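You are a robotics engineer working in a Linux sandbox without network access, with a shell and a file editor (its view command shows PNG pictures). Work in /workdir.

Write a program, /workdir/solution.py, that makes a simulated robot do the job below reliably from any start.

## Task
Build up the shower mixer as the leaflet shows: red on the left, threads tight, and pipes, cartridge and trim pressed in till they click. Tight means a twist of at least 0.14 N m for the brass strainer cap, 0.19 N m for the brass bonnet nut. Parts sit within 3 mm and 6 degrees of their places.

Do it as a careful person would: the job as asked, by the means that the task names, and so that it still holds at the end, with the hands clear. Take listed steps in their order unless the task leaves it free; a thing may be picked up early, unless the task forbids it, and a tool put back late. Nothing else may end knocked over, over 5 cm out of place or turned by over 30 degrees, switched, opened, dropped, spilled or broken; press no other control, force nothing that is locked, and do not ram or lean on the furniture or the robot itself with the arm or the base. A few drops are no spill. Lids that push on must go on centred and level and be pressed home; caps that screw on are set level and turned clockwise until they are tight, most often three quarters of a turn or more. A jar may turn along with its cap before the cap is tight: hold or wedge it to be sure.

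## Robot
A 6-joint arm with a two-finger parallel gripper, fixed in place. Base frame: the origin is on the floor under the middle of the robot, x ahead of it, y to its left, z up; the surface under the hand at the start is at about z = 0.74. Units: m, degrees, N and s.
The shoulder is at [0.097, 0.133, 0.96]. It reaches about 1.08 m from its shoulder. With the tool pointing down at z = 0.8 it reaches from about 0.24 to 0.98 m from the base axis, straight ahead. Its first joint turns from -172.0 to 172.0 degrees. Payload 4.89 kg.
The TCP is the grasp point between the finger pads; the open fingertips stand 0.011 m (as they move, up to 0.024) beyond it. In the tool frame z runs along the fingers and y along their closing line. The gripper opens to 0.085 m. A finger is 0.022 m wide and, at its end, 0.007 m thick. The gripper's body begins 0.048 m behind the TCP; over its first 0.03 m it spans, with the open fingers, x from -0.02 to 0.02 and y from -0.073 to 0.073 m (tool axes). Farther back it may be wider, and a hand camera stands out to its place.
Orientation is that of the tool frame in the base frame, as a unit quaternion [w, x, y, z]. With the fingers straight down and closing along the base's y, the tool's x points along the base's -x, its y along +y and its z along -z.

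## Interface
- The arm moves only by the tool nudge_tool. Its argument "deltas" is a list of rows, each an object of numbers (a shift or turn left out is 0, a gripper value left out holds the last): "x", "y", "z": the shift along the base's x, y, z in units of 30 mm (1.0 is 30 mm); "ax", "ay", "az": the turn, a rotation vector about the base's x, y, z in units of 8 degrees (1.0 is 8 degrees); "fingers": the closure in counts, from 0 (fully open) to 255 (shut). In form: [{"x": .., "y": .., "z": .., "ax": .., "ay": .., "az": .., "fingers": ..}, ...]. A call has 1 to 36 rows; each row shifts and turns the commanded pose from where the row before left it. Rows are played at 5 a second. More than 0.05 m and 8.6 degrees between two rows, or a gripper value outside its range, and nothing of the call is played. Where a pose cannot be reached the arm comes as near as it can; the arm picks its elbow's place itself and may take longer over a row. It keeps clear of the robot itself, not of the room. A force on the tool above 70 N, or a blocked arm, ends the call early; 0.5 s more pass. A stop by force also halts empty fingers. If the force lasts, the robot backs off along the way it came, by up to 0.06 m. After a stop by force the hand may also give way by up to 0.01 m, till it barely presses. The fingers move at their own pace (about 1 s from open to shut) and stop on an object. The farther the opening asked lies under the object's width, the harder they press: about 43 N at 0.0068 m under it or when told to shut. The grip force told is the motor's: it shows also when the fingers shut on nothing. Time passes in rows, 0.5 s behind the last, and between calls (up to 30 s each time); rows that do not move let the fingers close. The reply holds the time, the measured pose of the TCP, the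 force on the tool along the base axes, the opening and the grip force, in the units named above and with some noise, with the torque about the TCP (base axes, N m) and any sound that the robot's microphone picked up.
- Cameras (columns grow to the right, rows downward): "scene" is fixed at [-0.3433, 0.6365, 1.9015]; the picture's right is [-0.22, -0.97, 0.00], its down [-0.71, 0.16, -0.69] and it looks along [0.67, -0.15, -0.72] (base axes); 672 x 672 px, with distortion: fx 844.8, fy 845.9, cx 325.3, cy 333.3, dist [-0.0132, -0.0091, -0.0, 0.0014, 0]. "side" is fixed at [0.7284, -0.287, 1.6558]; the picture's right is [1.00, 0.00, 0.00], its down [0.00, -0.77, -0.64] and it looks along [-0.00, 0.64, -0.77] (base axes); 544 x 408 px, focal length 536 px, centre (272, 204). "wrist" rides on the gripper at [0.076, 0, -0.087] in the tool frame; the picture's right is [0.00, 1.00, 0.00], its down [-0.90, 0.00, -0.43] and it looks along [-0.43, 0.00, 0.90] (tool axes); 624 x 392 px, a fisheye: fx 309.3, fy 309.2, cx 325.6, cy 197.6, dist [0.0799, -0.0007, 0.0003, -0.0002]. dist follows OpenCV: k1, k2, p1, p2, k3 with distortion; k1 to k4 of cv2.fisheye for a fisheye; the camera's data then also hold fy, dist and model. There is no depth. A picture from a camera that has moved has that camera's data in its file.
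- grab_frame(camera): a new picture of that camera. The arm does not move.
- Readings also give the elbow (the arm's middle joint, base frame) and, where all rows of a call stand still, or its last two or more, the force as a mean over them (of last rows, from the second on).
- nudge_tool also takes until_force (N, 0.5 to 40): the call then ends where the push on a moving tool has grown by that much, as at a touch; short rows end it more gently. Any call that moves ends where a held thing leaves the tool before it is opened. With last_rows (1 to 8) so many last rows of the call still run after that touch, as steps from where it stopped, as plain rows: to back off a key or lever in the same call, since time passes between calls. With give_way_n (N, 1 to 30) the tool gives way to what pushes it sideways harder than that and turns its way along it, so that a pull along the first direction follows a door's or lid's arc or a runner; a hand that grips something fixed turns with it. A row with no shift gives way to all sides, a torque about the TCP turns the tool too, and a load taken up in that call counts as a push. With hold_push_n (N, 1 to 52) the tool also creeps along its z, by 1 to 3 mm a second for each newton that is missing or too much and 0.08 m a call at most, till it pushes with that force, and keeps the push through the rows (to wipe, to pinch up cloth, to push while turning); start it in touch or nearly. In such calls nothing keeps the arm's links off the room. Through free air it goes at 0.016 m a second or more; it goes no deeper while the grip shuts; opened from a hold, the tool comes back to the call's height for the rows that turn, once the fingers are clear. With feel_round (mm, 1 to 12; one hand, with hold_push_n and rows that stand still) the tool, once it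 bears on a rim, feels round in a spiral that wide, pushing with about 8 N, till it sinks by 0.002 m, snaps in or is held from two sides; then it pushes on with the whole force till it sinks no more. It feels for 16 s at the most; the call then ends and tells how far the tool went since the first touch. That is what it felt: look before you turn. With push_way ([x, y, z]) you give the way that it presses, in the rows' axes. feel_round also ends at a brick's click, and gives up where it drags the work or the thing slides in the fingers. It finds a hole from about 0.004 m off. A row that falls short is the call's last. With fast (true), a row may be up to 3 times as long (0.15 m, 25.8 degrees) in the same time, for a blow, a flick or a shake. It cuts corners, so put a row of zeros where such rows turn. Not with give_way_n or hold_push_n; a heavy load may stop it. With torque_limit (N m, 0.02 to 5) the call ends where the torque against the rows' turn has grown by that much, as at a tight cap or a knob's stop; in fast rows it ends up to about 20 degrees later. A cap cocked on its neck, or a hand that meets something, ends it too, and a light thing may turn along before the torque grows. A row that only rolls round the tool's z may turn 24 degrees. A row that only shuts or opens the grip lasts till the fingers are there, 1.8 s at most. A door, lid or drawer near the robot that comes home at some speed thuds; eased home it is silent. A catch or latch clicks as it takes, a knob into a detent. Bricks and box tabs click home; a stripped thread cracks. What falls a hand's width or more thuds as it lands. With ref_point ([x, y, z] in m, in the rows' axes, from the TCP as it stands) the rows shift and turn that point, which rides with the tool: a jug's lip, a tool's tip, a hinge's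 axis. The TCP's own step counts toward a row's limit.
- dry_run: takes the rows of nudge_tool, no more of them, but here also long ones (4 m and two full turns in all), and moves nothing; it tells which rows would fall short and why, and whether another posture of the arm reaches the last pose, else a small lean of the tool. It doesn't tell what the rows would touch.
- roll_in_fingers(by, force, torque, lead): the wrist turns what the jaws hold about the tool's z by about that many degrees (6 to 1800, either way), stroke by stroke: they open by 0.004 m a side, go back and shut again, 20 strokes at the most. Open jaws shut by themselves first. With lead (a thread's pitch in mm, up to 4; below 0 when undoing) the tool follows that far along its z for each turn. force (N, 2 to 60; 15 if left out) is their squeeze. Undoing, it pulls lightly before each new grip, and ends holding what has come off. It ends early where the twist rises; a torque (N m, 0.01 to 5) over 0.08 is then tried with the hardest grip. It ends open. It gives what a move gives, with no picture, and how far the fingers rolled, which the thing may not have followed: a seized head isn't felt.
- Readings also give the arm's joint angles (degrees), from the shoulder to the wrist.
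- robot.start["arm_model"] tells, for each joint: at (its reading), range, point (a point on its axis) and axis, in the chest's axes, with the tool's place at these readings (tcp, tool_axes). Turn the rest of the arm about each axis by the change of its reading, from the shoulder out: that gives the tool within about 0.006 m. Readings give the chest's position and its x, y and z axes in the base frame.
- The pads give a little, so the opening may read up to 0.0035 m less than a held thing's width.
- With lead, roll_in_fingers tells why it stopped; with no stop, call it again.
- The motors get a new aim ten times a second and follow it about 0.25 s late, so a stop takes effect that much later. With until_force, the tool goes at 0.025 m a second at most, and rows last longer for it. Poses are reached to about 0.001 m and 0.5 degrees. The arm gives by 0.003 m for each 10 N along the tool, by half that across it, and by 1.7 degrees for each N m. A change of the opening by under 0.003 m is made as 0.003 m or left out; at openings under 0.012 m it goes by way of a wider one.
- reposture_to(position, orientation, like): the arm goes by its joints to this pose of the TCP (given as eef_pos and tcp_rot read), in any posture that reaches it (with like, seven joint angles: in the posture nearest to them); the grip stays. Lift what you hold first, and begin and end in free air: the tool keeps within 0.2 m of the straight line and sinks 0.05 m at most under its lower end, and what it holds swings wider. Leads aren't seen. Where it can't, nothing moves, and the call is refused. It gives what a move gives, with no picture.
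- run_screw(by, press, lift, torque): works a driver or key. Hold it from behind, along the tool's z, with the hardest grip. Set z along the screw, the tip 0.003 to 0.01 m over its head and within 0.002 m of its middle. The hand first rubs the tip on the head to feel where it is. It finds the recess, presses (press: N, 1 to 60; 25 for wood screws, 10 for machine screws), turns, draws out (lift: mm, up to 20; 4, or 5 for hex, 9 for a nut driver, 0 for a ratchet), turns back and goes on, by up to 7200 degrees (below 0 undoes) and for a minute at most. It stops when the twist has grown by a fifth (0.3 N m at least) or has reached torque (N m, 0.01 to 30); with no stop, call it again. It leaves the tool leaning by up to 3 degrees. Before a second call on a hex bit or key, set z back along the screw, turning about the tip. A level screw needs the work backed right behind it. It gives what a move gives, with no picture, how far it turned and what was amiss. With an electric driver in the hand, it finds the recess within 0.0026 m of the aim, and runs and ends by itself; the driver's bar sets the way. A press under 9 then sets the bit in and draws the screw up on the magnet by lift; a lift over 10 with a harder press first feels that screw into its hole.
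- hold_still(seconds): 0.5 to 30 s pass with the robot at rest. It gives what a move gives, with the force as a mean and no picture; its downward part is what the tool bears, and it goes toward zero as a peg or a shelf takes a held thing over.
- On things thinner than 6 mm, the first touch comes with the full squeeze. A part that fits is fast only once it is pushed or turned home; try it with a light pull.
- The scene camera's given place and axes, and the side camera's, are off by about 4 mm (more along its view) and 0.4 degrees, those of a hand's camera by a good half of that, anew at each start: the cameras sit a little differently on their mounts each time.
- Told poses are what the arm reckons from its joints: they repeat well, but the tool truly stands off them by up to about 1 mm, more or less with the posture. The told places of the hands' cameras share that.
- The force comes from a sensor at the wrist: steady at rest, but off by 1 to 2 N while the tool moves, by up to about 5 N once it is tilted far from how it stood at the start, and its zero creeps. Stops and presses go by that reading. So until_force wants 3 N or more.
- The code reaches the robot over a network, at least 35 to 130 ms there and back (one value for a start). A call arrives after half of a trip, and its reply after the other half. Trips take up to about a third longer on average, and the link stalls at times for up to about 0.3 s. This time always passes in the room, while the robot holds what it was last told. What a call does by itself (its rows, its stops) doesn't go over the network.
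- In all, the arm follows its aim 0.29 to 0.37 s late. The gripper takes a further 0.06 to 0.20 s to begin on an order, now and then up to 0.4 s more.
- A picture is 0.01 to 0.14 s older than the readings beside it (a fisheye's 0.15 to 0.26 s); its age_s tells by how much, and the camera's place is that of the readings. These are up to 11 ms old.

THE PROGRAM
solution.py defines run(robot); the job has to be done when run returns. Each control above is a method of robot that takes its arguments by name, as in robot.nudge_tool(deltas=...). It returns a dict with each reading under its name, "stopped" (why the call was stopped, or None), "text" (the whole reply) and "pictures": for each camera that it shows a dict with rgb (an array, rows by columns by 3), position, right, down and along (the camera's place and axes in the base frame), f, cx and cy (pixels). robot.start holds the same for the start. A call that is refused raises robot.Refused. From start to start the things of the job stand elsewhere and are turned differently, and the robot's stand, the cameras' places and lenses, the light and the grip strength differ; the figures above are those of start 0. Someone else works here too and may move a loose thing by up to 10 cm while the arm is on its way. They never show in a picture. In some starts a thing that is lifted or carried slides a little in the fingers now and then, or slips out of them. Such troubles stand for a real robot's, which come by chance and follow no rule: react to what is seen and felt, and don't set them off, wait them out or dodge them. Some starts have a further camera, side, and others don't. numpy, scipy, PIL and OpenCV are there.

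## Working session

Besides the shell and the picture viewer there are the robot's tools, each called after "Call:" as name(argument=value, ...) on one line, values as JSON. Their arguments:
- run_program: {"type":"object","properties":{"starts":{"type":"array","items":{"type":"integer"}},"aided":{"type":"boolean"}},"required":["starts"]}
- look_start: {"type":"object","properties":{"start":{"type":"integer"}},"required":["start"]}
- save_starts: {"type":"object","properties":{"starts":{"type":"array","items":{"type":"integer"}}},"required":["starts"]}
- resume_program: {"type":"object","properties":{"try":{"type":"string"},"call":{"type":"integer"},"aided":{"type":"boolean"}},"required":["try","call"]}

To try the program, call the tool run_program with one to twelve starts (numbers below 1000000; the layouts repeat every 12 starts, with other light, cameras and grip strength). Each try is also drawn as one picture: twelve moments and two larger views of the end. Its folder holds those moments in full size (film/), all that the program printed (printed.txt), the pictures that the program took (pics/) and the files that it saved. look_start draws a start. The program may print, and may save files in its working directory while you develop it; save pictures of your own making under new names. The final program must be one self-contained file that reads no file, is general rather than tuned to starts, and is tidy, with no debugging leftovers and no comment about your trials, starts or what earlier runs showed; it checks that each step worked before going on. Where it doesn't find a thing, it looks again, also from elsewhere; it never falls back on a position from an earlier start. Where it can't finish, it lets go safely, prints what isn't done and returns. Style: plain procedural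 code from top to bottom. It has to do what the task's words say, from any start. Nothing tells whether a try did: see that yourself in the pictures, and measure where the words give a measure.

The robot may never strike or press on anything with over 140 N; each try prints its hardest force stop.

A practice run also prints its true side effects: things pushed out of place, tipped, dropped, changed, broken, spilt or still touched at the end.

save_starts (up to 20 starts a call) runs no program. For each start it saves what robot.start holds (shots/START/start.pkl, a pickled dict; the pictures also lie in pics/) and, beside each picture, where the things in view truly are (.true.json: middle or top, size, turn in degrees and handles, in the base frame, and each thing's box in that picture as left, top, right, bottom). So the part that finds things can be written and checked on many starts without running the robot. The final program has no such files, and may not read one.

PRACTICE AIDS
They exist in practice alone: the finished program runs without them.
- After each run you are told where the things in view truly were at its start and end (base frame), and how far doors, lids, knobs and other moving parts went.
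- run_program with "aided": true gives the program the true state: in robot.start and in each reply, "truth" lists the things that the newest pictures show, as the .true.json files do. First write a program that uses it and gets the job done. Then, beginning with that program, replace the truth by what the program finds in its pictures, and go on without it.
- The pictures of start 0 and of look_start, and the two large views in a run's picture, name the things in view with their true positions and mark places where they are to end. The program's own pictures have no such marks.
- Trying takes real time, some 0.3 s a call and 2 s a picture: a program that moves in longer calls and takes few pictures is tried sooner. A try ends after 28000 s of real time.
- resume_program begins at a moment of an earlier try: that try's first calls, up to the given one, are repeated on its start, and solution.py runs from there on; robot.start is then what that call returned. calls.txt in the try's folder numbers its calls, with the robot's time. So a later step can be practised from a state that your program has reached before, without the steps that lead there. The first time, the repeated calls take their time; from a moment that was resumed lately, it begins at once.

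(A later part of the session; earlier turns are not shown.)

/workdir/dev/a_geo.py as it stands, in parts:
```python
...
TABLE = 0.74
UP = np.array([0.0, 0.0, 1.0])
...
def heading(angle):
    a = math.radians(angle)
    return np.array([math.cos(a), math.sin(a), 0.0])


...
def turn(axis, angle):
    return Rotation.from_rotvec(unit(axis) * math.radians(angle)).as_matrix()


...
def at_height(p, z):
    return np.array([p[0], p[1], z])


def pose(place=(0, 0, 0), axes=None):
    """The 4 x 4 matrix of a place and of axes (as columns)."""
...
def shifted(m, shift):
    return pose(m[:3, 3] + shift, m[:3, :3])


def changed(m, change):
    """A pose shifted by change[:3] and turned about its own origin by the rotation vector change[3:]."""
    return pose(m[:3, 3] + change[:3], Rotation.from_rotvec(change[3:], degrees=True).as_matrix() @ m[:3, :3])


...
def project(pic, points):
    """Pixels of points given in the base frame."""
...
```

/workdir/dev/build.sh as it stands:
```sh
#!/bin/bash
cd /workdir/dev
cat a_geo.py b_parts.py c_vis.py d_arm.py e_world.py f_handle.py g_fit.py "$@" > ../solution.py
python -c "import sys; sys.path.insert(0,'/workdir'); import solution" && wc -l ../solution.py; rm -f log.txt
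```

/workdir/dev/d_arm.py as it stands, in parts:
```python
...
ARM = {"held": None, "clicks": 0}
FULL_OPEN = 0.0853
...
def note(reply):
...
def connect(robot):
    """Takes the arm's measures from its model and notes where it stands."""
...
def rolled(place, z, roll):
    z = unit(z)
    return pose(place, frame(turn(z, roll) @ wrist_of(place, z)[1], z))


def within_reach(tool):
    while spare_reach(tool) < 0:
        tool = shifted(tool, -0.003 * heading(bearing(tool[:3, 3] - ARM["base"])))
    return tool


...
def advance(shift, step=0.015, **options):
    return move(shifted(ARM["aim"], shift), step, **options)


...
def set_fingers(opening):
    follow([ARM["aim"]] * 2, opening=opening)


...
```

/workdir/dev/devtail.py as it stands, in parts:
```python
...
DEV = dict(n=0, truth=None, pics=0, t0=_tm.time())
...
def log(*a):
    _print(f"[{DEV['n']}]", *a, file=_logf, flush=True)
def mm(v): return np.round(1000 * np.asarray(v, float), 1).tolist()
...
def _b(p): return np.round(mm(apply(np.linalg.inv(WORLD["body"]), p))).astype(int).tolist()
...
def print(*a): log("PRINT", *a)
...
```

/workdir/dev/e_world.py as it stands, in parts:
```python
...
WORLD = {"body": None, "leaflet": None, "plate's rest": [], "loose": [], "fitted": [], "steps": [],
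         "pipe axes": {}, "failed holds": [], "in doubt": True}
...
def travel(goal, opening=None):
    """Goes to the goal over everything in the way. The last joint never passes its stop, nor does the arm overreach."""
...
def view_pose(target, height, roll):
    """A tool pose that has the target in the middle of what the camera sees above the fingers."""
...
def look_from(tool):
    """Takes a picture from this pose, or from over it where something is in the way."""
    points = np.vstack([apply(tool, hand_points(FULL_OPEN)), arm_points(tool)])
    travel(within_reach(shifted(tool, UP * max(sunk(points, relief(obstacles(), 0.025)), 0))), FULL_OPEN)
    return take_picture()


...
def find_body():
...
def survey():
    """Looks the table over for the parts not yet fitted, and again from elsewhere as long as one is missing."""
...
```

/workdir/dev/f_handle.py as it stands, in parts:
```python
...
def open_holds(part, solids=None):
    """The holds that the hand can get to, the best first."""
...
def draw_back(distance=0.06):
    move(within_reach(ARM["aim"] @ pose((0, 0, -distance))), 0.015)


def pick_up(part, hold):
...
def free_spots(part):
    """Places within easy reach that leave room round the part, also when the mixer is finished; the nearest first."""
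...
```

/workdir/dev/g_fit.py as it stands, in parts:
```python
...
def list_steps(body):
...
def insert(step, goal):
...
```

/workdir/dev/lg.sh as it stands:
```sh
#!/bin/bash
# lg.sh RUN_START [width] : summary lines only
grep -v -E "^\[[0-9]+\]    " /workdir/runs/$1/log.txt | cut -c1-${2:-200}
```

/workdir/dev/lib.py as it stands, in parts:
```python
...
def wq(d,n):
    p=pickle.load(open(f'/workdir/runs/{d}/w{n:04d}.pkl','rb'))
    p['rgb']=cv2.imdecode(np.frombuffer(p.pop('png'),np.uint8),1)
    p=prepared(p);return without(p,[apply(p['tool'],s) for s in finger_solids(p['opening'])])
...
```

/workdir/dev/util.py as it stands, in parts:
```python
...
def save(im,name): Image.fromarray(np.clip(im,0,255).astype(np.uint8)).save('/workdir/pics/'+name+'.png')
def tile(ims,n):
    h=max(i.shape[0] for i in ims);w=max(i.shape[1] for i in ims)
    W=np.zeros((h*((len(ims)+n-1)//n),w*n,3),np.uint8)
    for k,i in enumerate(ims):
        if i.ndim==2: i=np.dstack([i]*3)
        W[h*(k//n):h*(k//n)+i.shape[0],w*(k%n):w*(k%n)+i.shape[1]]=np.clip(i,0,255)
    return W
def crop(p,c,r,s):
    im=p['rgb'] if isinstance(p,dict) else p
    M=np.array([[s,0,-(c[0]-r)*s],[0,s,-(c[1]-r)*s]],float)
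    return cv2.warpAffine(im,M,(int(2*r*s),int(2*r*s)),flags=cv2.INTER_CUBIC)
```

```bash
cd /workdir; dev/lg.sh 016_start31 150; echo; dev/lg.sh 016_start33 150
```

```text
[8] body [0.1497 0.7602 0.74  ] 0.1843794092080429 0.78 [-1.1, 1.9, 0.2]
[32] SURVEY missing [] found 
[32] PICK strainer [-77, -127, 20] tilt 0 roll 16
[34] refine strainer q 1.00 moved 0.5mm 0.0deg true-own [-0.5, 0.4, 0.0] tilt 0
[43] grip strainer q 0.40 seen [-0.1, 0.1, -0.1] [-0.1, 0.2, -0.0] taken [0.0, 0.0, 0.0] true-own [-0.6, -0.1, -0.2] tilt 0
[47] slid -0.3
[54] FELT strainer -0.6 fast False t 119
[54] PICK strainer [155, 73, 20] tilt 0 roll 5
[56] refine strainer q 0.93 moved 0.4mm 0.0deg true-own [-0.2, -0.5, 0.0] tilt 0
[64] grip strainer q 0.43 seen [0.4, -0.0, -1.3] [-0.1, -0.6, 0.1] taken [0.0, -0.0, 0.0] true-own [0.2, -0.4, 0.4] tilt 0
[67] slid -0.1
[79] FELT strainer -0.6 fast False t 164
[79] PICK cap [88, -121, 13] tilt 0 roll -1
[81] refine cap q 0.89 moved 0.4mm 0.1deg true-own [0.5, 0.2, -0.0] tilt 0
[89] grip cap q 0.66 seen [0.4, -0.1, 0.2] [-2.1, 1.0, 0.0] taken [0.0, 0.0, 0.0] true-own [0.3, -0.5, 0.2] tilt 0
[95] slid 4.8
[124] screwed True peak 1.39
[129] FELT cap -0.4 fast True t 274
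[129] PICK cap [-46, -237, 13] tilt 0 roll 3
[131] refine cap q 0.76 moved 0.6mm 1.9deg true-own [0.4, 0.2, -0.0] tilt 0
[138] grip cap q 0.21 seen [1.5, -0.3, -1.7] [0.6, 0.4, 0.2] taken [0.0, 0.0, -0.0] true-own [-0.1, 0.4, 0.3] tilt 0
[146] slid 4.5
[170] screwed True peak 0.27
[175] FELT cap -0.3 fast True t 385
[175] PICK plate [-195, 86, 22] tilt 0 roll 59
[177] refine plate q 0.82 moved 0.7mm 0.5deg true-own [-0.1, -0.5, -0.2] tilt 0 dyaw -0.1
[186] PUT [-440, -20, 0]
[193] PICK red pipe [-187, -4, 7] tilt 0 roll 79
[195] refine red pipe q 0.66 moved 0.6mm 0.6deg true-own [0.3, 0.5, -0.8] tilt 90
[202] grip red pipe q 0.65 seen [0.9, 0.1, -5.5] [-0.8, 4.6, 0.1] taken [-0.0, 0.0, 0.0] true-own [0.3, 0.1, -0.9] tilt 90
[215] slid 1.1
[220] pressed red pipe fast True short -0.0 peak 21
[230] FELT red pipe 0.3 fast True t 482
[230] PICK blue pipe [241, 39, 7] tilt 0 roll 63
[232] refine blue pipe q 0.52 moved 0.9mm 0.6deg true-own [-0.2, -0.3, -0.9] tilt 90
[240] grip blue pipe q 0.73 seen [1.1, 0.1, -0.2] [-2.2, 3.9, 0.1] taken [1.1, 0.1, -0.2] true-own [-0.7, -0.3, 2.7] tilt 90
[251] slid 1.2
[262] pressed blue pipe fast False short 0.2 peak 49
[273] FELT blue pipe 0.4 fast True t 551
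[273] PICK cartridge [-331, -153, 13] tilt 40 roll -130
[275] refine cartridge q 0.45 moved 0.6mm 0.1deg true-own [0.8, 1.4, -0.4] tilt 90
[282] PUT [-380, -220, 0]
[296] refine cartridge q 0.31 moved 0.1mm 2.0deg true-own [0.7, 0.1, 0.0] tilt 0 dyaw -2.0
[296] PICK cartridge [-380, -220, 53] tilt 0 roll -72
[298] refine cartridge q 0.44 moved 1.1mm 1.2deg true-own [-0.4, 0.3, 0.0] tilt 0 dyaw -3.2
[307] grip cartridge q 0.49 seen [-0.0, -0.2, -1.2] [-0.0, -1.0, -1.2] taken [-0.0, 0.0, 0.0] true-own [-1.3, -0.2, 0.3] tilt 0 dyaw -3.4
[312] slid 24.6
[329] pressed cartridge fast True short 0.0 peak 49
[329] pressed cartridge fast True short 0.0 peak 0
[340] FELT cartridge -0.5 fast True t 676
[340] PICK nut [523, -55, 9] tilt 14 roll -5
[342] refine nut q 0.76 moved 0.6mm 0.0deg true-own [-0.1, -0.8, 0.0] tilt 0
[350] PUT [440, -140, 0]
[356] PICK nut [441, -140, 9] tilt 0 roll -5
[358] refine nut q 0.52 moved 0.7mm 0.0deg true-own [-0.8, -0.2, -0.0] tilt 0
[366] grip nut q 0.55 seen [-2.0, -0.1, 2.3] [1.0, -3.9, 0.0] taken [0.0, -0.0, 0.0] true-own [-0.2, -0.2, 0.4] tilt 0
[369] slid 6.2
[408] screwed True peak 0.3
[413] FELT nut 0.1 fast True t 857
[413] PICK ring [-36, 163, 6] tilt 14 roll 19
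[415] refine ring q 0.89 moved 0.3mm 0.0deg true-own [-0.4, 0.1, 0.1] tilt 0
[421] PUT [-180, -100, 0]
[429] PICK ring [-180, -100, 6] tilt 0 roll 6
[431] refine ring q 0.93 moved 0.4mm 0.0deg true-own [-0.5, -0.6, 0.0] tilt 0
[439] grip ring q 0.94 seen [-0.7, 0.1, 1.2] [-1.1, -0.3, 0.1] taken [0.0, -0.0, 0.0] true-own [-0.2, -0.4, 0.2] tilt 0
[442] slid 0.3
[461] pressed ring fast False short -0.6 peak 45
[467] FELT ring 0.0 fast False t 942
[467] PICK sleeve [-23, -96, 30] tilt 0 roll -18
[469] refine sleeve q 0.72 moved 0.4mm 0.0deg true-own [0.3, 0.2, -0.0] tilt 0
[476] grip sleeve q 0.32 seen [-0.5, -2.6, -1.0] [3.7, -2.5, 0.1] taken [-0.0, 0.0, 0.0] true-own [0.6, 0.5, 0.0] tilt 0
[480] slid -0.1
[498] pressed sleeve fast False short -0.4 peak 45
[506] FELT sleeve 0.1 fast False t 1001
[506] PICK plate [-440, -20, 10] tilt 0 roll 66
[508] refine plate q 0.87 moved 0.2mm 0.3deg true-own [0.3, 0.1, 0.1] tilt 0 dyaw -0.2
[516] grip plate q 0.84 seen [0.0, 0.0, 0.2] [0.0, -0.1, -0.1] taken [0.0, 0.0, -0.0] true-own [-0.2, -0.4, 0.3] tilt 0 dyaw -0.1
[524] slid 1.6
[530] pressed plate fast False short 1.3 peak 42
[549] pressed plate fast True short -2.2 peak 28
[555] FELT plate -1.7 fast True t 1074
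[555] PICK lever [282, 112, 15] tilt 14 roll 141
[557] refine lever q 0.41 moved 1.3mm 0.9deg true-own [-1.6, -0.0, -0.4] tilt 0 dyaw -0.1
[564] PUT [320, -80, 0]
[571] PICK lever [320, -80, 15] tilt 0 roll 149
[573] refine lever q 0.52 moved 1.3mm 0.4deg true-own [0.2, -0.6, -0.0] tilt 0 dyaw 0.6
[580] grip lever q 0.47 seen [-0.8, -0.3, 0.3] [0.3, -0.4, -1.3] taken [-0.0, -0.0, -0.0] true-own [-0.1, -0.6, 0.1] tilt 0 dyaw 0.1
[583] slid 1.3
[588] pressed lever fast True short -0.2 peak 28
[600] FELT lever -0.1 fast True t 1152
[600] PICK button [35, 170, 8] tilt 14 roll 132
[602] refine button q 0.83 moved 0.4mm 0.0deg true-own [-0.2, 0.1, -0.1] tilt 0
[608] PUT [180, -100, 0]
[614] PICK button [180, -100, 8] tilt 0 roll 2
[616] refine button q 0.91 moved 0.5mm 0.0deg true-own [-0.9, -0.2, -0.0] tilt 0
[624] grip button q 0.21 seen [-0.8, 0.9, -0.9] [0.1, 0.7, 0.1] taken [0.0, -0.0, -0.0] true-own [-1.0, -0.4, -0.3] tilt 0
[627] slid 1.2
[635] pressed button fast False short 0.7 peak 26
[654] pressed button fast True short -0.7 peak 28
[662] FELT button 0.6 fast True t 1243
[663] done, real s 1191 sim 1245.3

[8] body [0.6435 0.2902 0.74  ] -44.87757621431104 0.79 [-1.3, 2.0, -0.3]
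[32] SURVEY missing [] found 
[32] PICK strainer [41, -82, 20] tilt 0 roll -38
[34] refine strainer q 0.97 moved 0.5mm 0.0deg true-own [-0.8, 0.2, 0.0] tilt 0
[42] grip strainer q 0.30 seen [0.1, -0.1, -0.0] [0.2, 0.0, 0.1] taken [-0.0, 0.0, 0.0] true-own [-0.1, -0.3, -0.7] tilt 1
[51] slid -0.0
[61] FELT strainer -0.5 fast False t 126
[61] PICK strainer [300, 201, 20] tilt 27 roll 5
[63] refine strainer q 0.93 moved 0.4mm 0.0deg true-own [-0.4, 0.5, 0.2] tilt 0
[70] PUT [300, 20, 0]
[76] PICK strainer [301, 20, 20] tilt 0 roll -3
[78] refine strainer q 0.90 moved 0.7mm 0.0deg true-own [-0.0, -0.1, 0.0] tilt 0
[85] grip strainer q 0.47 seen [0.9, 0.0, -2.1] [-0.1, -0.5, -0.1] taken [0.0, 0.0, 0.0] true-own [-0.1, -0.1, -0.7] tilt 0
[95] slid -0.3
[102] FELT strainer -0.5 fast False t 204
[102] PICK cap [-78, -163, 13] tilt 0 roll 6
[104] refine cap q 0.70 moved 0.3mm 1.8deg true-own [0.3, -0.1, 0.0] tilt 0
[111] grip cap q 0.34 seen [0.2, -0.6, 0.6] [-0.2, 1.1, -0.1] taken [0.0, 0.0, 0.0] true-own [-0.1, 0.2, -0.4] tilt 0
[118] slid 4.7
[144] screwed True peak 1.04
[149] FELT cap -0.2 fast True t 316
[149] PICK cap [386, 99, 13] tilt 14 roll 2
[151] refine cap q 0.72 moved 0.1mm 2.3deg true-own [0.3, -0.1, -0.1] tilt 0
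[159] PUT [300, 20, 0]
[165] PICK cap [300, 20, 13] tilt 0 roll -3
[167] refine cap q 0.59 moved 0.2mm 0.1deg true-own [0.3, 0.3, -0.0] tilt 0
[175] grip cap q 0.16 seen [1.5, -2.2, -2.8] [1.2, 1.6, -0.1] taken [0.0, -0.0, 0.0] true-own [0.9, 0.2, -0.1] tilt 0
[183] slid 4.6
[209] screwed True peak 0.28
[214] FELT cap -0.1 fast True t 461
[214] PICK red pipe [-236, 110, 7] tilt 0 roll -118
[216] refine red pipe q 0.71 moved 0.5mm 0.3deg true-own [0.2, 0.1, -0.9] tilt 90
[224] grip red pipe q 0.89 seen [0.3, 0.1, -0.1] [-3.3, 3.2, -0.1] taken [-0.0, 0.0, 0.0] true-own [-0.0, 0.3, -1.4] tilt 90
[233] slid 1.4
[237] pressed red pipe fast True short 0.0 peak 21
[247] FELT red pipe 0.0 fast True t 514
[247] PICK button [139, -53, 8] tilt 14 roll 56
[249] refine button q 0.96 moved 0.2mm 0.0deg true-own [-0.1, -0.2, -0.0] tilt 0
[256] PUT [180, -100, 0]
[262] PICK blue pipe [177, 40, 7] tilt 0 roll 36
[264] refine blue pipe q 0.47 moved 1.5mm 0.2deg true-own [1.1, -0.1, -1.3] tilt 90
[272] grip blue pipe q 0.70 seen [-0.1, 0.3, 1.0] [-0.7, 4.3, -0.0] taken [-0.1, 0.2, 1.0] true-own [0.8, 0.0, 1.4] tilt 90
[285] slid 2.8
[293] pressed blue pipe fast False short 2.2 peak 47
[311] pressed blue pipe fast True short -0.1 peak 46
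[317] FELT blue pipe 1.7 fast True t 635
[317] PICK cartridge [-246, -136, 13] tilt 40 roll -68
[319] refine cartridge q 0.41 moved 0.9mm 0.1deg true-own [1.0, 1.6, -0.1] tilt 90
[326] PUT [-280, -100, 0]
[340] refine cartridge q 0.33 moved 0.3mm 0.8deg true-own [-0.4, -0.6, 0.0] tilt 0 dyaw -0.2
[340] PICK cartridge [-279, -101, 53] tilt 0 roll -43
[342] refine cartridge q 0.43 moved 0.7mm 0.5deg true-own [-1.0, -0.3, 0.0] tilt 0 dyaw 0.3
[350] grip cartridge q 0.52 seen [0.2, 0.2, -0.8] [-0.1, -0.6, -0.8] taken [0.0, -0.0, 0.0] true-own [-1.0, 0.3, -0.1] tilt 0 dyaw -0.1
[355] slid 26.2
[372] pressed cartridge fast True short 1.0 peak 43
[372] pressed cartridge fast True short 1.0 peak 0
[382] FELT cartridge 0.7 fast True t 754
[382] PICK nut [312, -85, 9] tilt 0 roll 5
[384] refine nut q 0.58 moved 0.6mm 0.0deg true-own [0.1, -0.0, 0.0] tilt 0
[392] grip nut q 0.44 seen [-1.3, 0.3, 1.3] [0.1, -2.5, -0.1] taken [0.0, 0.0, -0.0] true-own [-0.5, -0.4, -0.2] tilt 0
[397] slid 6.4
[438] screwed True peak 0.35
[444] FELT nut 0.1 fast True t 913
[444] PICK ring [389, -38, 6] tilt 0 roll 5
[446] refine ring q 0.89 moved 0.4mm 0.0deg true-own [-0.2, -0.8, -0.0] tilt 0
[454] grip ring q 0.96 seen [-0.8, 0.0, 0.8] [-0.6, -1.1, 0.0] taken [0.0, 0.0, 0.0] true-own [-0.0, -0.5, 0.2] tilt 0
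[463] slid 0.5
[480] pressed ring fast False short -0.3 peak 42
[486] FELT ring 0.1 fast False t 980
[486] PICK sleeve [-58, 102, 30] tilt 0 roll -22
[488] refine sleeve q 0.59 moved 0.4mm 0.0deg true-own [-0.5, 0.0, 0.0] tilt 0
[495] grip sleeve q 0.34 seen [0.7, 0.1, -1.8] [-0.1, -2.2, 0.0] taken [0.0, 0.0, 0.0] true-own [0.3, -0.1, 0.1] tilt 0
[498] slid 0.3
[518] pressed sleeve fast False short -1.2 peak 44
[524] FELT sleeve -0.1 fast False t 1039
[524] PICK plate [-342, 198, 23] tilt 0 roll -52
[526] refine plate q 0.90 moved 0.4mm 0.3deg true-own [-0.1, -0.3, 0.7] tilt 0 dyaw -0.1
[534] grip plate q 0.77 seen [0.1, 0.2, 0.6] [0.3, 0.3, -0.5] taken [0.0, 0.0, 0.0] true-own [0.2, 0.4, 0.8] tilt 0 dyaw -0.2
[538] slid 2.0
[544] pressed plate fast False short 1.8 peak 44
[562] pressed plate fast True short -1.9 peak 26
[564] FELT plate -0.9 fast True t 1104
[564] PICK lever [175, 148, 15] tilt 0 roll 16
[566] refine lever q 0.49 moved 0.4mm 0.1deg true-own [0.8, -0.1, 0.0] tilt 0 dyaw -1.2
[573] grip lever q 0.53 seen [-1.0, -0.0, -0.6] [-2.7, -4.9, 0.8] taken [0.0, 0.0, 0.0] true-own [1.2, 0.5, 0.2] tilt 0 dyaw -1.2
[576] slid 1.7
[582] pressed lever fast True short 0.0 peak 19
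[595] FELT lever 0.0 fast True t 1150
[595] PICK button [180, -100, 8] tilt 0 roll -4
[597] refine button q 0.94 moved 0.5mm 0.0deg true-own [-0.9, 0.1, -0.0] tilt 0
[605] grip button q 0.17 seen [-1.0, 1.6, -1.0] [0.2, 0.5, -0.1] taken [0.0, -0.0, -0.0] true-own [-0.1, -0.3, 0.2] tilt 0
[609] slid 1.4
[616] pressed button fast False short 1.0 peak 25
[636] pressed button fast True short -0.3 peak 36
[642] FELT button 0.1 fast True t 1212
[643] done, real s 1169 sim 1213.8
```

```bash
cd /workdir; cat dev/t18.py dev/t7.py dev/lib.py dev/util.py; python - <<'E'
import pickle
d=pickle.load(open('/workdir/runs/016_start24/w0742.pkl','rb'))
for o in d['truth']: print(o)
E
```

```text
from lib import *
import sys
d=sys.argv[1];name=sys.argv[2];ims=[]
for n in sys.argv[3:]:
    p=wq(d,int(n));T=true_poses(name,p['truth'])[0]
    S=LOOKS[name]+([LUG] if name=='cartridge' else [])
    ims.append(draw(p,S,T,size=460))
save(tile(ims,4),'a')
from lib import *
import sys
d=sys.argv[1]
ims=[wq(d,int(n))['rgb'] if n.isdigit() else cv2.resize(np.array(Image.open(glob.glob(f'/workdir/runs/{d}/film/{n[1:]}_*')[0]).convert('RGB')),(624,392),interpolation=cv2.INTER_AREA) for n in sys.argv[2:]]
save(tile(ims,2 if len(ims)<5 else 3),'a')
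from util import *
for _f in ('b_parts.py','c_vis.py','d_arm.py','e_world.py','f_handle.py','g_fit.py'): exec(open('/workdir/dev/'+_f).read())
def old(run,n,mount=NOMINAL_MOUNT):
    p=pickle.load(open(glob.glob(f'/workdir/runs/{run:03d}_*/{n}.pkl')[0],'rb'))
    if 'tool' not in p: p['tool']=pose(p['p'],camera_axes(p).T@LENS_AXES.T)
    if 'clear' not in p:
        p['clear']=np.zeros(p['rgb'].shape[:2],np.float32);p['clear'][2:-2,2:-2]=1
        p['clear'][243:,:222]=0;p['clear'][243:,425:]=0
    return mounted(add_tints(p),mount)
def draw(p,solids,T,r=None,size=500,col=(0,255,0)):
    px=np.vstack([project(p,outline(p,apply(T,s))[0]) for t,s in solids])
    c=(px.min(0)+px.max(0))/2;r=r or (px.max(0)-px.min(0)).max()/2+10;s=size/2/r
    im=crop(p,c,r,s)
    for u in (px-c+r)*s: cv2.circle(im,tuple(int(round(v)) for v in u),1,col,-1)
    return im

def rundir(run): return glob.glob(f'/workdir/runs/{run:03d}_*')[0]
def wp(run,n):
    p=pickle.load(open(f'{rundir(run)}/w{n:04d}.pkl','rb'))
    p['rgb']=cv2.imdecode(np.frombuffer(p.pop('png'),np.uint8),1)
    p=prepared(p);return without(p,[apply(p['tool'],s) for s in finger_solids(p['opening'])])
def wps(run): return sorted(int(f[-8:-4]) for f in glob.glob(rundir(run)+'/w*.pkl'))
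def wq(d,n):
    p=pickle.load(open(f'/workdir/runs/{d}/w{n:04d}.pkl','rb'))
    p['rgb']=cv2.imdecode(np.frombuffer(p.pop('png'),np.uint8),1)
    p=prepared(p);return without(p,[apply(p['tool'],s) for s in finger_solids(p['opening'])])
def wqs(d): return sorted(int(f[-8:-4]) for f in glob.glob(f'/workdir/runs/{d}/w*.pkl'))
import re
def body_of(d):
    for l in open(f'/workdir/runs/{d}/log.txt'):
        if ' body ' in l:
            v=[float(x) for x in re.findall(r'-?\d+\.?\d*',l.split('body')[1])]
            return upright(v[:3],v[3])
HEIGHT = {"strainer": 40, "cap": 26, "nut": 18, "ring": 12, "sleeve": 60, "plate": 20, "lever": 30, "button": 16, "red pipe": 90, "blue pipe": 90, "cartridge": 106}
def true_poses(name,tr):
    out = []
    for o in tr:
        if o["name"].endswith(name.split()[-1]) and (" " not in name or o["name"].startswith(name.split()[0])):
            R = turn(UP, o["yaw"])
            if name == "lever": R = turn(UP, o["yaw"] - 90)
            if name == "cartridge": R = turn(UP, o["yaw"] + 90)
            if o["tilt"] > 60: R = frame(heading(o["yaw"]), heading(o["yaw"] + 90))
            c = np.array([{"lever": 32, "cartridge": 2}.get(name, 0), 0, HEIGHT[name] / 2]) * MM
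            T = pose(np.array(o["centre"]) - R @ c, R)
            if o["tilt"] < 3 and T[2, 3] < 0.742: T[2, 3] = TABLE
            out.append(T)
    return out
def all_truth(P):
    seen={}
    for p in P:
        for o in p['truth'] or []: seen[(o['name'],tuple(np.round(o['centre'],2)))]=o
    return list(seen.values())
import json, pickle, glob, os
from a_geo import *
from PIL import Image
np.set_printoptions(precision=4, suppress=True, linewidth=160)
def start(i): return pickle.load(open(f'/workdir/shots/{i}/start.pkl','rb'))
def truth(i):
    seen={}
    for f in glob.glob(f'/workdir/shots/{i}/pics/*.true.json'):
        for o in json.load(open(f))['things']: seen[(o['name'],tuple(o['centre']))]=o
    return list(seen.values())
def loadpic(f):
    d=json.load(open(f[:-4]+'.json'))
    d={k:(np.array(v,float) if isinstance(v,list) else v) for k,v in d.items()}
    d['rgb']=np.array(Image.open(f).convert('RGB')); return d
def tri(pics,pxs):
    A=np.zeros((3,3));b=np.zeros(3)
    for p,x in zip(pics,pxs):
        d=rays(p,x);M=np.eye(3)-np.outer(d,d);A+=M;b+=M@p['position']
    X=np.linalg.solve(A,b)
    return X,[np.round(project(p,X)-x,1) for p,x in zip(pics,pxs)]
def save(im,name): Image.fromarray(np.clip(im,0,255).astype(np.uint8)).save('/workdir/pics/'+name+'.png')
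def tile(ims,n):
    h=max(i.shape[0] for i in ims);w=max(i.shape[1] for i in ims)
    W=np.zeros((h*((len(ims)+n-1)//n),w*n,3),np.uint8)
    for k,i in enumerate(ims):
        if i.ndim==2: i=np.dstack([i]*3)
        W[h*(k//n):h*(k//n)+i.shape[0],w*(k%n):w*(k%n)+i.shape[1]]=np.clip(i,0,255)
    return W
def crop(p,c,r,s):
    im=p['rgb'] if isinstance(p,dict) else p
    M=np.array([[s,0,-(c[0]-r)*s],[0,s,-(c[1]-r)*s]],float)
    return cv2.warpAffine(im,M,(int(2*r*s),int(2*r*s)),flags=cv2.INTER_CUBIC)
{'name': 'inlet strainer', 'centre': [0.561, 0.513, 0.812], 'size': [0.015, 0.015, 0.04], 'yaw': -148.0, 'tilt': 0, 'foot_top_z': [0.792, 0.832]}
{'name': 'inlet strainer', 'centre': [0.654, 0.42, 0.812], 'size': [0.015, 0.015, 0.04], 'yaw': 35.0, 'tilt': 0, 'foot_top_z': [0.792, 0.832]}
{'name': 'red limit ring', 'centre': [0.607, 0.467, 0.856], 'size': [0.03, 0.03, 0.012], 'yaw': -43.0, 'tilt': 0, 'foot_top_z': [0.85, 0.862]}
{'name': 'chrome sleeve', 'centre': [0.608, 0.467, 0.845], 'size': [0.05, 0.05, 0.06], 'yaw': 17.0, 'tilt': 0, 'foot_top_z': [0.815, 0.875]}
{'name': 'red supply pipe', 'centre': [0.502, 0.572, 0.796], 'size': [0.015, 0.015, 0.09], 'yaw': -145.0, 'tilt': 90, 'foot_top_z': [0.788, 0.804]}
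{'name': 'brass strainer cap', 'centre': [0.561, 0.514, 0.825], 'size': [0.033, 0.035, 0.026], 'yaw': 169.0, 'tilt': 0, 'foot_top_z': [0.812, 0.838]}
{'name': 'blue supply pipe', 'centre': [0.713, 0.361, 0.796], 'size': [0.015, 0.015, 0.09], 'yaw': -136.0, 'tilt': 90, 'foot_top_z': [0.788, 0.804]}
{'name': 'brass strainer cap', 'centre': [0.655, 0.42, 0.825], 'size': [0.033, 0.035, 0.026], 'yaw': 98.0, 'tilt': 0, 'foot_top_z': [0.812, 0.838]}
{'name': 'valve cartridge', 'centre': [0.609, 0.468, 0.845], 'size': [0.027, 0.031, 0.106], 'yaw': -48.0, 'tilt': 0, 'foot_top_z': [0.792, 0.898]}
{'name': 'brass bonnet nut', 'centre': [0.608, 0.467, 0.841], 'size': [0.044, 0.044, 0.018], 'yaw': 71.0, 'tilt': 0, 'foot_top_z': [0.832, 0.85]}
{'name': 'chrome trim plate', 'centre': [0.608, 0.467, 0.858], 'size': [0.17, 0.17, 0.02], 'yaw': -45.0, 'tilt': 0, 'foot_top_z': [0.848, 0.868]}
{'name': 'shower lever', 'centre': [0.586, 0.444, 0.893], 'size': [0.042, 0.106, 0.03], 'yaw': -44.0, 'tilt': 0, 'foot_top_z': [0.878, 0.908]}
{'name': 'white lever button', 'centre': [0.777, 0.268, 0.748], 'size': [0.026, 0.026, 0.016], 'yaw': 171.0, 'tilt': 180, 'foot_top_z': [0.74, 0.756]}
{'name': 'leaflet', 'centre': [0.837, 0.68, 0.873], 'size': [0.42, 0.193, 0.265], 'yaw': -47.0, 'tilt': 0, 'foot_top_z': [0.74, 1.005]}
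```

```bash
cd /workdir/dev; cat > t19.py <<'E'
# t19.py RUN_startN name n... : raw crops round a part (truth)
from lib import *
import sys
d=sys.argv[1];name=sys.argv[2];ims=[]
for n in sys.argv[3:]:
    p=wq(d,int(n))
    os_=[o for o in p['truth'] if o['name'].endswith(name)]
    o=max(os_,key=lambda o:o['tilt'])
    c=np.array(o['centre']);px=project(p,c);r=max(o['size'])*0.9*310/np.linalg.norm(c-p['position'])+6
    ims.append(crop(p,px,r,150/r)); print(n,o['tilt'],o['yaw'],o['centre'],round(r))
save(tile(ims,4),'a')
E
python t19.py 016_start24 button 673 742 775 807 815 857 888 922
```

```text
673 0 -174.0 [0.917, 0.154, 0.748] 44
742 180 171.0 [0.777, 0.268, 0.748] 44
775 180 171.0 [0.777, 0.269, 0.748] 44
807 171 170.0 [0.779, 0.267, 0.75] 44
815 172 -169.0 [0.611, 0.468, 0.927] 57
857 180 -163.0 [0.498, 0.355, 0.748] 43
888 180 -163.0 [0.498, 0.354, 0.748] 44
922 180 -163.0 [0.498, 0.354, 0.748] 44
```

View /workdir/pics/a.png

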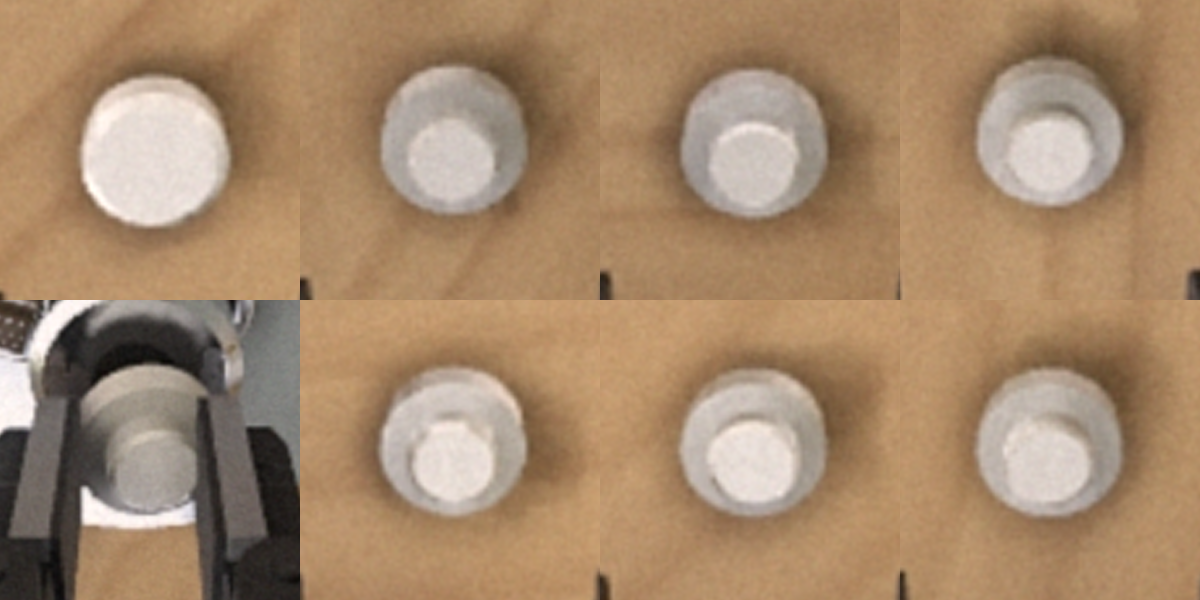

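```bash
cd /workdir/dev; cp -r . /tmp/dev_backup_1 2>/dev/null; mkdir -p old/v16; cp [a-g]_*.py devtail.py old/v16/
cat > x5.py <<'E'

# drop experiment
def _truth_of(name, near):
    os_ = [o for o in DEV["truth"] or [] if o["name"].endswith(name.split()[-1]) and (" " not in name or o["name"].startswith(name.split()[0]))]
    return min(os_, key=lambda o: np.linalg.norm(o["centre"] - near)) if os_ else None
def _run(robot):
    connect(robot); find_body()
    WORLD["steps"] = list_steps(WORLD["body"])
    survey()
    rng = np.random.default_rng(int(WORLD["body"][0, 3] * 1e5))
    for name in ("lever", "button", "ring", "nut", "cap", "cap", "sleeve", "strainer", "strainer", "plate"):
        for rep in range(3):
            try:
                parts = [p for p in WORLD["loose"] if p["name"] == name and not p.get("done")]
                if not parts: break
                part = parts[0]
                hs = open_holds(part)
                if not hs: part["done"] = True; break
                spots = free_spots(part)
                if not spots: part["done"] = True; break
                spot = spots[min(len(spots) - 1, 2)]
                pick_up(part, hs[0][1])
                h = rng.uniform(0.06, 0.14); way = heading(rng.uniform(0, 360)); v = rng.uniform(0.01, 0.04)
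                grip = ARM["held"]["grip"]
                tool = ARM["aim"]; foot = (tool @ grip)[:3, 3]
                start = shifted(tool, spot - foot + h * UP - way * v * 4.0)
                start = changed(start, np.r_[0, 0, 0, heading(rng.uniform(0, 360)) * rng.uniform(0, 15)])
                travel(within_reach(start))
                ARM["held"] = None
                rows = [dict(x=way[0] * v / .03, y=way[1] * v / .03) for k in range(7)]
                rows[1]["fingers"] = 0
                note(robot.nudge_tool(deltas=rows)); ARM["aim"] = ARM["tool"]
                advance(0.05 * UP)
                look_from(view_pose(spot, 0.38, 0))
                o = _truth_of(name, spot)
                if o is None: log("DROP", name, "lost"); break
                c = np.array(o["centre"])
                log("DROP", name, f"h {h*1000:.0f} v {v*5:.2f} tilt", o["tilt"], "yaw", o["yaw"], "at", _b(c), "ftz", o["foot_top_z"], "off", mm(np.linalg.norm((c - spot)[:2])))
                R = turn(UP, o["yaw"] - 90 * (name == "lever"))
                if o["tilt"] < 3 and o["foot_top_z"][0] < 0.742:
                    WORLD["loose"].insert(0, {"name": name, "pose": pose(at_height(c - R @ np.array([0.032 * (name == "lever"), 0, 0]), TABLE), R), "done": rep == 2})
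                else:
                    WORLD["loose"].append({"name": name, "pose": pose(at_height(c, TABLE), R), "done": True})
                    for roll in (-120, 0, 120): look_from(within_reach(rolled(at_height(c, TABLE + 0.11), -UP, roll)))
                    break
            except Setback as e:
                log("SETBACK", name, e); ARM["aim"] = ARM["tool"]
                if "slipped" in str(e):
                    look_from(view_pose(at_height(ARM["tool"][:3, 3], TABLE), 0.38, 0)); o = _truth_of(name, ARM["tool"][:3, 3])
                    log("NATURAL", name, o and (o["tilt"], _b(np.array(o["centre"]))))
                else:
                    ARM["held"] = None; set_fingers(FULL_OPEN); draw_back(0.07); part["done"] = True
                break
    survey()
E
./build.sh devtail.py x5.py
```

```text
1343 ../solution.py
```

Call:
run_program(starts=[36,37,38,39,42,44], aided=true)

```text
start 36: the program ran to its end; ended at 724 s after 339 calls; force stops 0; side effects: none; picture: runs/017_start36/film.png
truly, at the start (base frame, m): inlet strainer middle [0.629, 0.655, 0.76], turned -142.0 degrees; inlet strainer middle [0.872, 0.458, 0.76], turned 33.0 degrees; red limit ring middle [0.944, 0.335, 0.746], turned -66.0 degrees; chrome sleeve middle [1.013, 0.161, 0.77], turned -12.0 degrees; red supply pipe middle [0.505, 0.609, 0.748], turned -143.0 degrees; brass strainer cap middle [0.472, 0.525, 0.753], turned -36.0 degrees; blue supply pipe middle [0.674, 0.308, 0.748], turned -96.0 degrees; brass strainer cap middle [0.793, 0.22, 0.753], turned -72.0 degrees; valve cartridge middle [0.322, 0.585, 0.753], turned -24.0 degrees; brass bonnet nut middle [0.836, 0.405, 0.749], turned -102.0 degrees; chrome trim plate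 middle [0.478, 0.875, 0.758], turned 33.0 degrees; shower lever middle [1.045, 0.243, 0.755], turned 51.0 degrees; white lever button middle [0.917, 0.154, 0.748], turned -174.0 degrees
truly, at the end (base frame, m): inlet strainer middle [0.247, 0.438, 0.748], turned -178.0 degrees; inlet strainer middle [0.435, 0.403, 0.748], turned 17.0 degrees; red limit ring middle [0.794, 0.08, 0.746], turned 169.0 degrees; chrome sleeve middle [0.24, 0.578, 0.765], turned -39.0 degrees; red supply pipe middle [0.505, 0.609, 0.748], turned -143.0 degrees; brass strainer cap middle [0.414, 0.369, 0.753], turned 5.0 degrees; blue supply pipe middle [0.674, 0.308, 0.748], turned -96.0 degrees; brass strainer cap middle [0.744, 0.166, 0.756], turned -55.0 degrees; valve cartridge middle [0.322, 0.585, 0.753], turned -24.0 degrees; brass bonnet nut middle [0.496, 0.229, 0.749], turned -113.0 degrees; chrome trim plate middle [0.478, 0.875, 0.758], turned 33.0 degrees; shower lever middle [0.597, 0.163, 0.755], turned 48.0 degrees; white lever button middle [0.853, 0.265, 0.748], turned 141.0 degrees

start 37: the program ran to its end; ended at 614 s after 293 calls; force stops 0; side effects: wj stub cold on the floor; wj sleeve on the floor; wj lever was dropped, not set down; wj bonnet was dropped, not set down; wj stop0 was dropped, not set down; wj trim was dropped, not set down; picture: runs/017_start37/film.png
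truly, at the start (base frame, m): inlet strainer middle [0.511, 0.608, 0.76], turned 45.0 degrees; inlet strainer middle [0.476, 0.376, 0.76], turned 93.0 degrees; red limit ring middle [0.808, 0.48, 0.746], turned 100.0 degrees; chrome sleeve middle [0.828, 0.171, 0.77], turned 147.0 degrees; red supply pipe middle [0.379, 0.691, 0.748], turned -115.0 degrees; brass strainer cap middle [0.636, 0.514, 0.753], turned 119.0 degrees; blue supply pipe middle [0.794, 0.35, 0.748], turned -171.0 degrees; brass strainer cap middle [0.404, 0.462, 0.753], turned 153.0 degrees; valve cartridge middle [0.312, 0.632, 0.753], turned -100.0 degrees; brass bonnet nut middle [0.614, 0.265, 0.749], turned 139.0 degrees; chrome trim plate middle [0.402, 0.778, 0.763], turned 53.0 degrees; shower lever middle [0.872, 0.398, 0.755], turned -116.0 degrees; white lever button middle [0.683, 0.485, 0.748], turned -59.0 degrees
truly, at the end (base frame, m):

start 38: the program ran to its end; ended at 505 s after 244 calls; force stops 0; side effects: none; picture: runs/017_start38/film.png
truly, at the start (base frame, m): inlet strainer middle [0.308, 0.689, 0.76], turned 116.0 degrees; inlet strainer middle [0.687, 0.506, 0.76], turned -26.0 degrees; red limit ring middle [0.727, 0.378, 0.746], turned -46.0 degrees; chrome sleeve middle [0.854, 0.163, 0.77], turned 170.0 degrees; red supply pipe middle [0.346, 0.599, 0.748], turned -130.0 degrees; brass strainer cap middle [0.5, 0.642, 0.753], turned 40.0 degrees; blue supply pipe middle [0.606, 0.335, 0.748], turned -151.0 degrees; brass strainer cap middle [0.819, 0.416, 0.753], turned -38.0 degrees; valve cartridge middle [0.202, 0.797, 0.753], turned -28.0 degrees; brass bonnet nut middle [0.414, 0.444, 0.749], turned -67.0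 degrees; chrome trim plate middle [0.39, 0.932, 0.758], turned 123.0 degrees; shower lever middle [0.708, 0.264, 0.755], turned -66.0 degrees; white lever button middle [0.876, 0.403, 0.748], turned 32.0 degrees
truly, at the end (base frame, m): inlet strainer middle [0.326, 0.815, 0.748], turned -144.0 degrees; inlet strainer middle [0.443, 0.452, 0.748], turned -43.0 degrees; red limit ring middle [0.551, 0.265, 0.746], turned 47.0 degrees; chrome sleeve middle [0.505, 0.105, 0.765], turned -137.0 degrees; red supply pipe middle [0.346, 0.599, 0.748], turned -130.0 degrees; brass strainer cap middle [0.293, 0.367, 0.753], turned -93.0 degrees; blue supply pipe middle [0.606, 0.335, 0.748], turned -151.0 degrees; brass strainer cap middle [0.845, 0.208, 0.753], turned -68.0 degrees; valve cartridge middle [0.202, 0.797, 0.753], turned -28.0 degrees; brass bonnet nut middle [0.394, 0.279, 0.749], turned -60.0 degrees; chrome trim plate middle [0.233, 0.577, 0.75], turned 129.0 degrees; shower lever middle [0.707, 0.258, 0.755], turned 1.0 degrees; white lever button middle [0.666, 0.112, 0.751], turned -111.0 degrees
DEV CRASH Setback('the arm was stopped on its way')

start 39: the program ran to its end; ended at 690 s after 330 calls; force stops 0; side effects: none; picture: runs/017_start39/film.png
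truly, at the start (base frame, m): inlet strainer middle [0.26, 0.744, 0.76], turned -57.0 degrees; inlet strainer middle [0.616, 0.606, 0.76], turned 131.0 degrees; red limit ring middle [0.712, 0.228, 0.746], turned -165.0 degrees; chrome sleeve middle [0.774, 0.474, 0.77], turned 119.0 degrees; red supply pipe middle [0.347, 0.708, 0.748], turned -101.0 degrees; brass strainer cap middle [0.387, 0.448, 0.753], turned 135.0 degrees; blue supply pipe middle [0.615, 0.443, 0.748], turned -171.0 degrees; brass strainer cap middle [0.67, 0.501, 0.753], turned -180.0 degrees; valve cartridge middle [0.153, 0.682, 0.753], turned 117.0 degrees; brass bonnet nut middle [0.552, 0.289, 0.749], turned 169.0 degrees; chrome trim plate middle [0.306, 0.986, 0.759], turned -65.0 degrees; shower lever middle [0.519, 0.147, 0.755], turned -1.0 degrees; white lever button middle [0.541, 0.631, 0.748], turned 21.0 degrees
truly, at the end (base frame, m): inlet strainer middle [0.278, 0.623, 0.748], turned -116.0 degrees; inlet strainer middle [0.458, 0.349, 0.748], turned -165.0 degrees; red limit ring middle [0.623, 0.18, 0.746], turned 63.0 degrees; chrome sleeve middle [0.423, 0.257, 0.765], turned -174.0 degrees; red supply pipe middle [0.347, 0.708, 0.748], turned -101.0 degrees; brass strainer cap middle [0.217, 0.284, 0.753], turned -162.0 degrees; blue supply pipe middle [0.615, 0.443, 0.748], turned -171.0 degrees; brass strainer cap middle [0.738, 0.337, 0.753], turned 0.0 degrees; valve cartridge middle [0.153, 0.682, 0.753], turned 117.0 degrees; brass bonnet nut middle [0.65, 0.192, 0.756], turned 84.0 degrees; chrome trim plate middle [0.197, 0.392, 0.75], turned -69.0 degrees; shower lever middle [0.584, 0.119, 0.756], turned 59.0 degrees; white lever button middle [0.557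, 0.325, 0.748], turned 162.0 degrees

start 42: the program ran to its end; ended at 589 s after 292 calls; force stops 0; side effects: none; picture: runs/017_start42/film.png
truly, at the start (base frame, m): inlet strainer middle [0.316, 0.566, 0.76], turned 151.0 degrees; inlet strainer middle [0.591, 0.215, 0.76], turned 114.0 degrees; red limit ring middle [0.758, 0.541, 0.746], turned -63.0 degrees; chrome sleeve middle [0.801, 0.471, 0.77], turned -128.0 degrees; red supply pipe middle [0.482, 0.635, 0.748], turned -142.0 degrees; brass strainer cap middle [0.688, 0.608, 0.753], turned 50.0 degrees; blue supply pipe middle [0.773, 0.299, 0.748], turned -128.0 degrees; brass strainer cap middle [0.743, 0.061, 0.753], turned -122.0 degrees; valve cartridge middle [0.261, 0.659, 0.753], turned 94.0 degrees; brass bonnet nut middle [0.643, 0.169, 0.749], turned 67.0 degrees; chrome trim plate middle [0.45, 0.916, 0.759], turned 80.0 degrees; shower lever middle [0.951, 0.363, 0.755], turned 17.0 degrees; white lever button middle [0.64, 0.658, 0.748], turned -167.0 degrees
truly, at the end (base frame, m):

start 44: the program ran to its end; ended at 452 s after 208 calls; force stops 0; side effects: none; picture: runs/017_start44/film.png
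truly, at the start (base frame, m): inlet strainer middle [0.503, 0.635, 0.76], turned -19.0 degrees; inlet strainer middle [0.387, 0.576, 0.76], turned 112.0 degrees; red limit ring middle [0.575, 0.6, 0.746], turned 31.0 degrees; chrome sleeve middle [0.721, 0.475, 0.77], turned 144.0 degrees; red supply pipe middle [0.403, 0.645, 0.748], turned -130.0 degrees; brass strainer cap middle [0.256, 0.83, 0.753], turned -89.0 degrees; blue supply pipe middle [0.659, 0.293, 0.748], turned -173.0 degrees; brass strainer cap middle [0.875, 0.47, 0.753], turned 75.0 degrees; valve cartridge middle [0.194, 0.591, 0.753], turned -159.0 degrees; brass bonnet nut middle [0.546, 0.225, 0.749], turned 118.0 degrees; chrome trim plate middle [0.401, 0.898, 0.761], turned 118.0 degrees; shower lever middle [0.886, 0.194, 0.755], turned 53.0 degrees; white lever button middle [0.469, 0.143, 0.748], turned -36.0 degrees
truly, at the end (base frame, m): inlet strainer middle [0.242, 0.766, 0.748], turned -53.0 degrees; inlet strainer middle [0.361, 0.639, 0.748], turned -179.0 degrees; red limit ring middle [0.595, 0.693, 0.746], turned 39.0 degrees; chrome sleeve middle [0.83, 0.302, 0.77], turned 146.0 degrees; red supply pipe middle [0.403, 0.645, 0.748], turned -130.0 degrees; brass strainer cap middle [0.284, 0.782, 0.753], turned -80.0 degrees; blue supply pipe middle [0.659, 0.293, 0.748], turned -173.0 degrees; brass strainer cap middle [0.736, 0.181, 0.753], turned 81.0 degrees; valve cartridge middle [0.194, 0.591, 0.753], turned -159.0 degrees; brass bonnet nut middle [0.533, 0.136, 0.749], turned 130.0 degrees; chrome trim plate middle [0.314, 0.463, 0.75], turned 116.0 degrees; shower lever middle [0.658, 0.126, 0.755], turned 86.0 degrees; white lever button middle [0.49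, 0.218, 0.748], turned -131.0 degrees
DEV CRASH Setback('the arm was stopped on its way')
```

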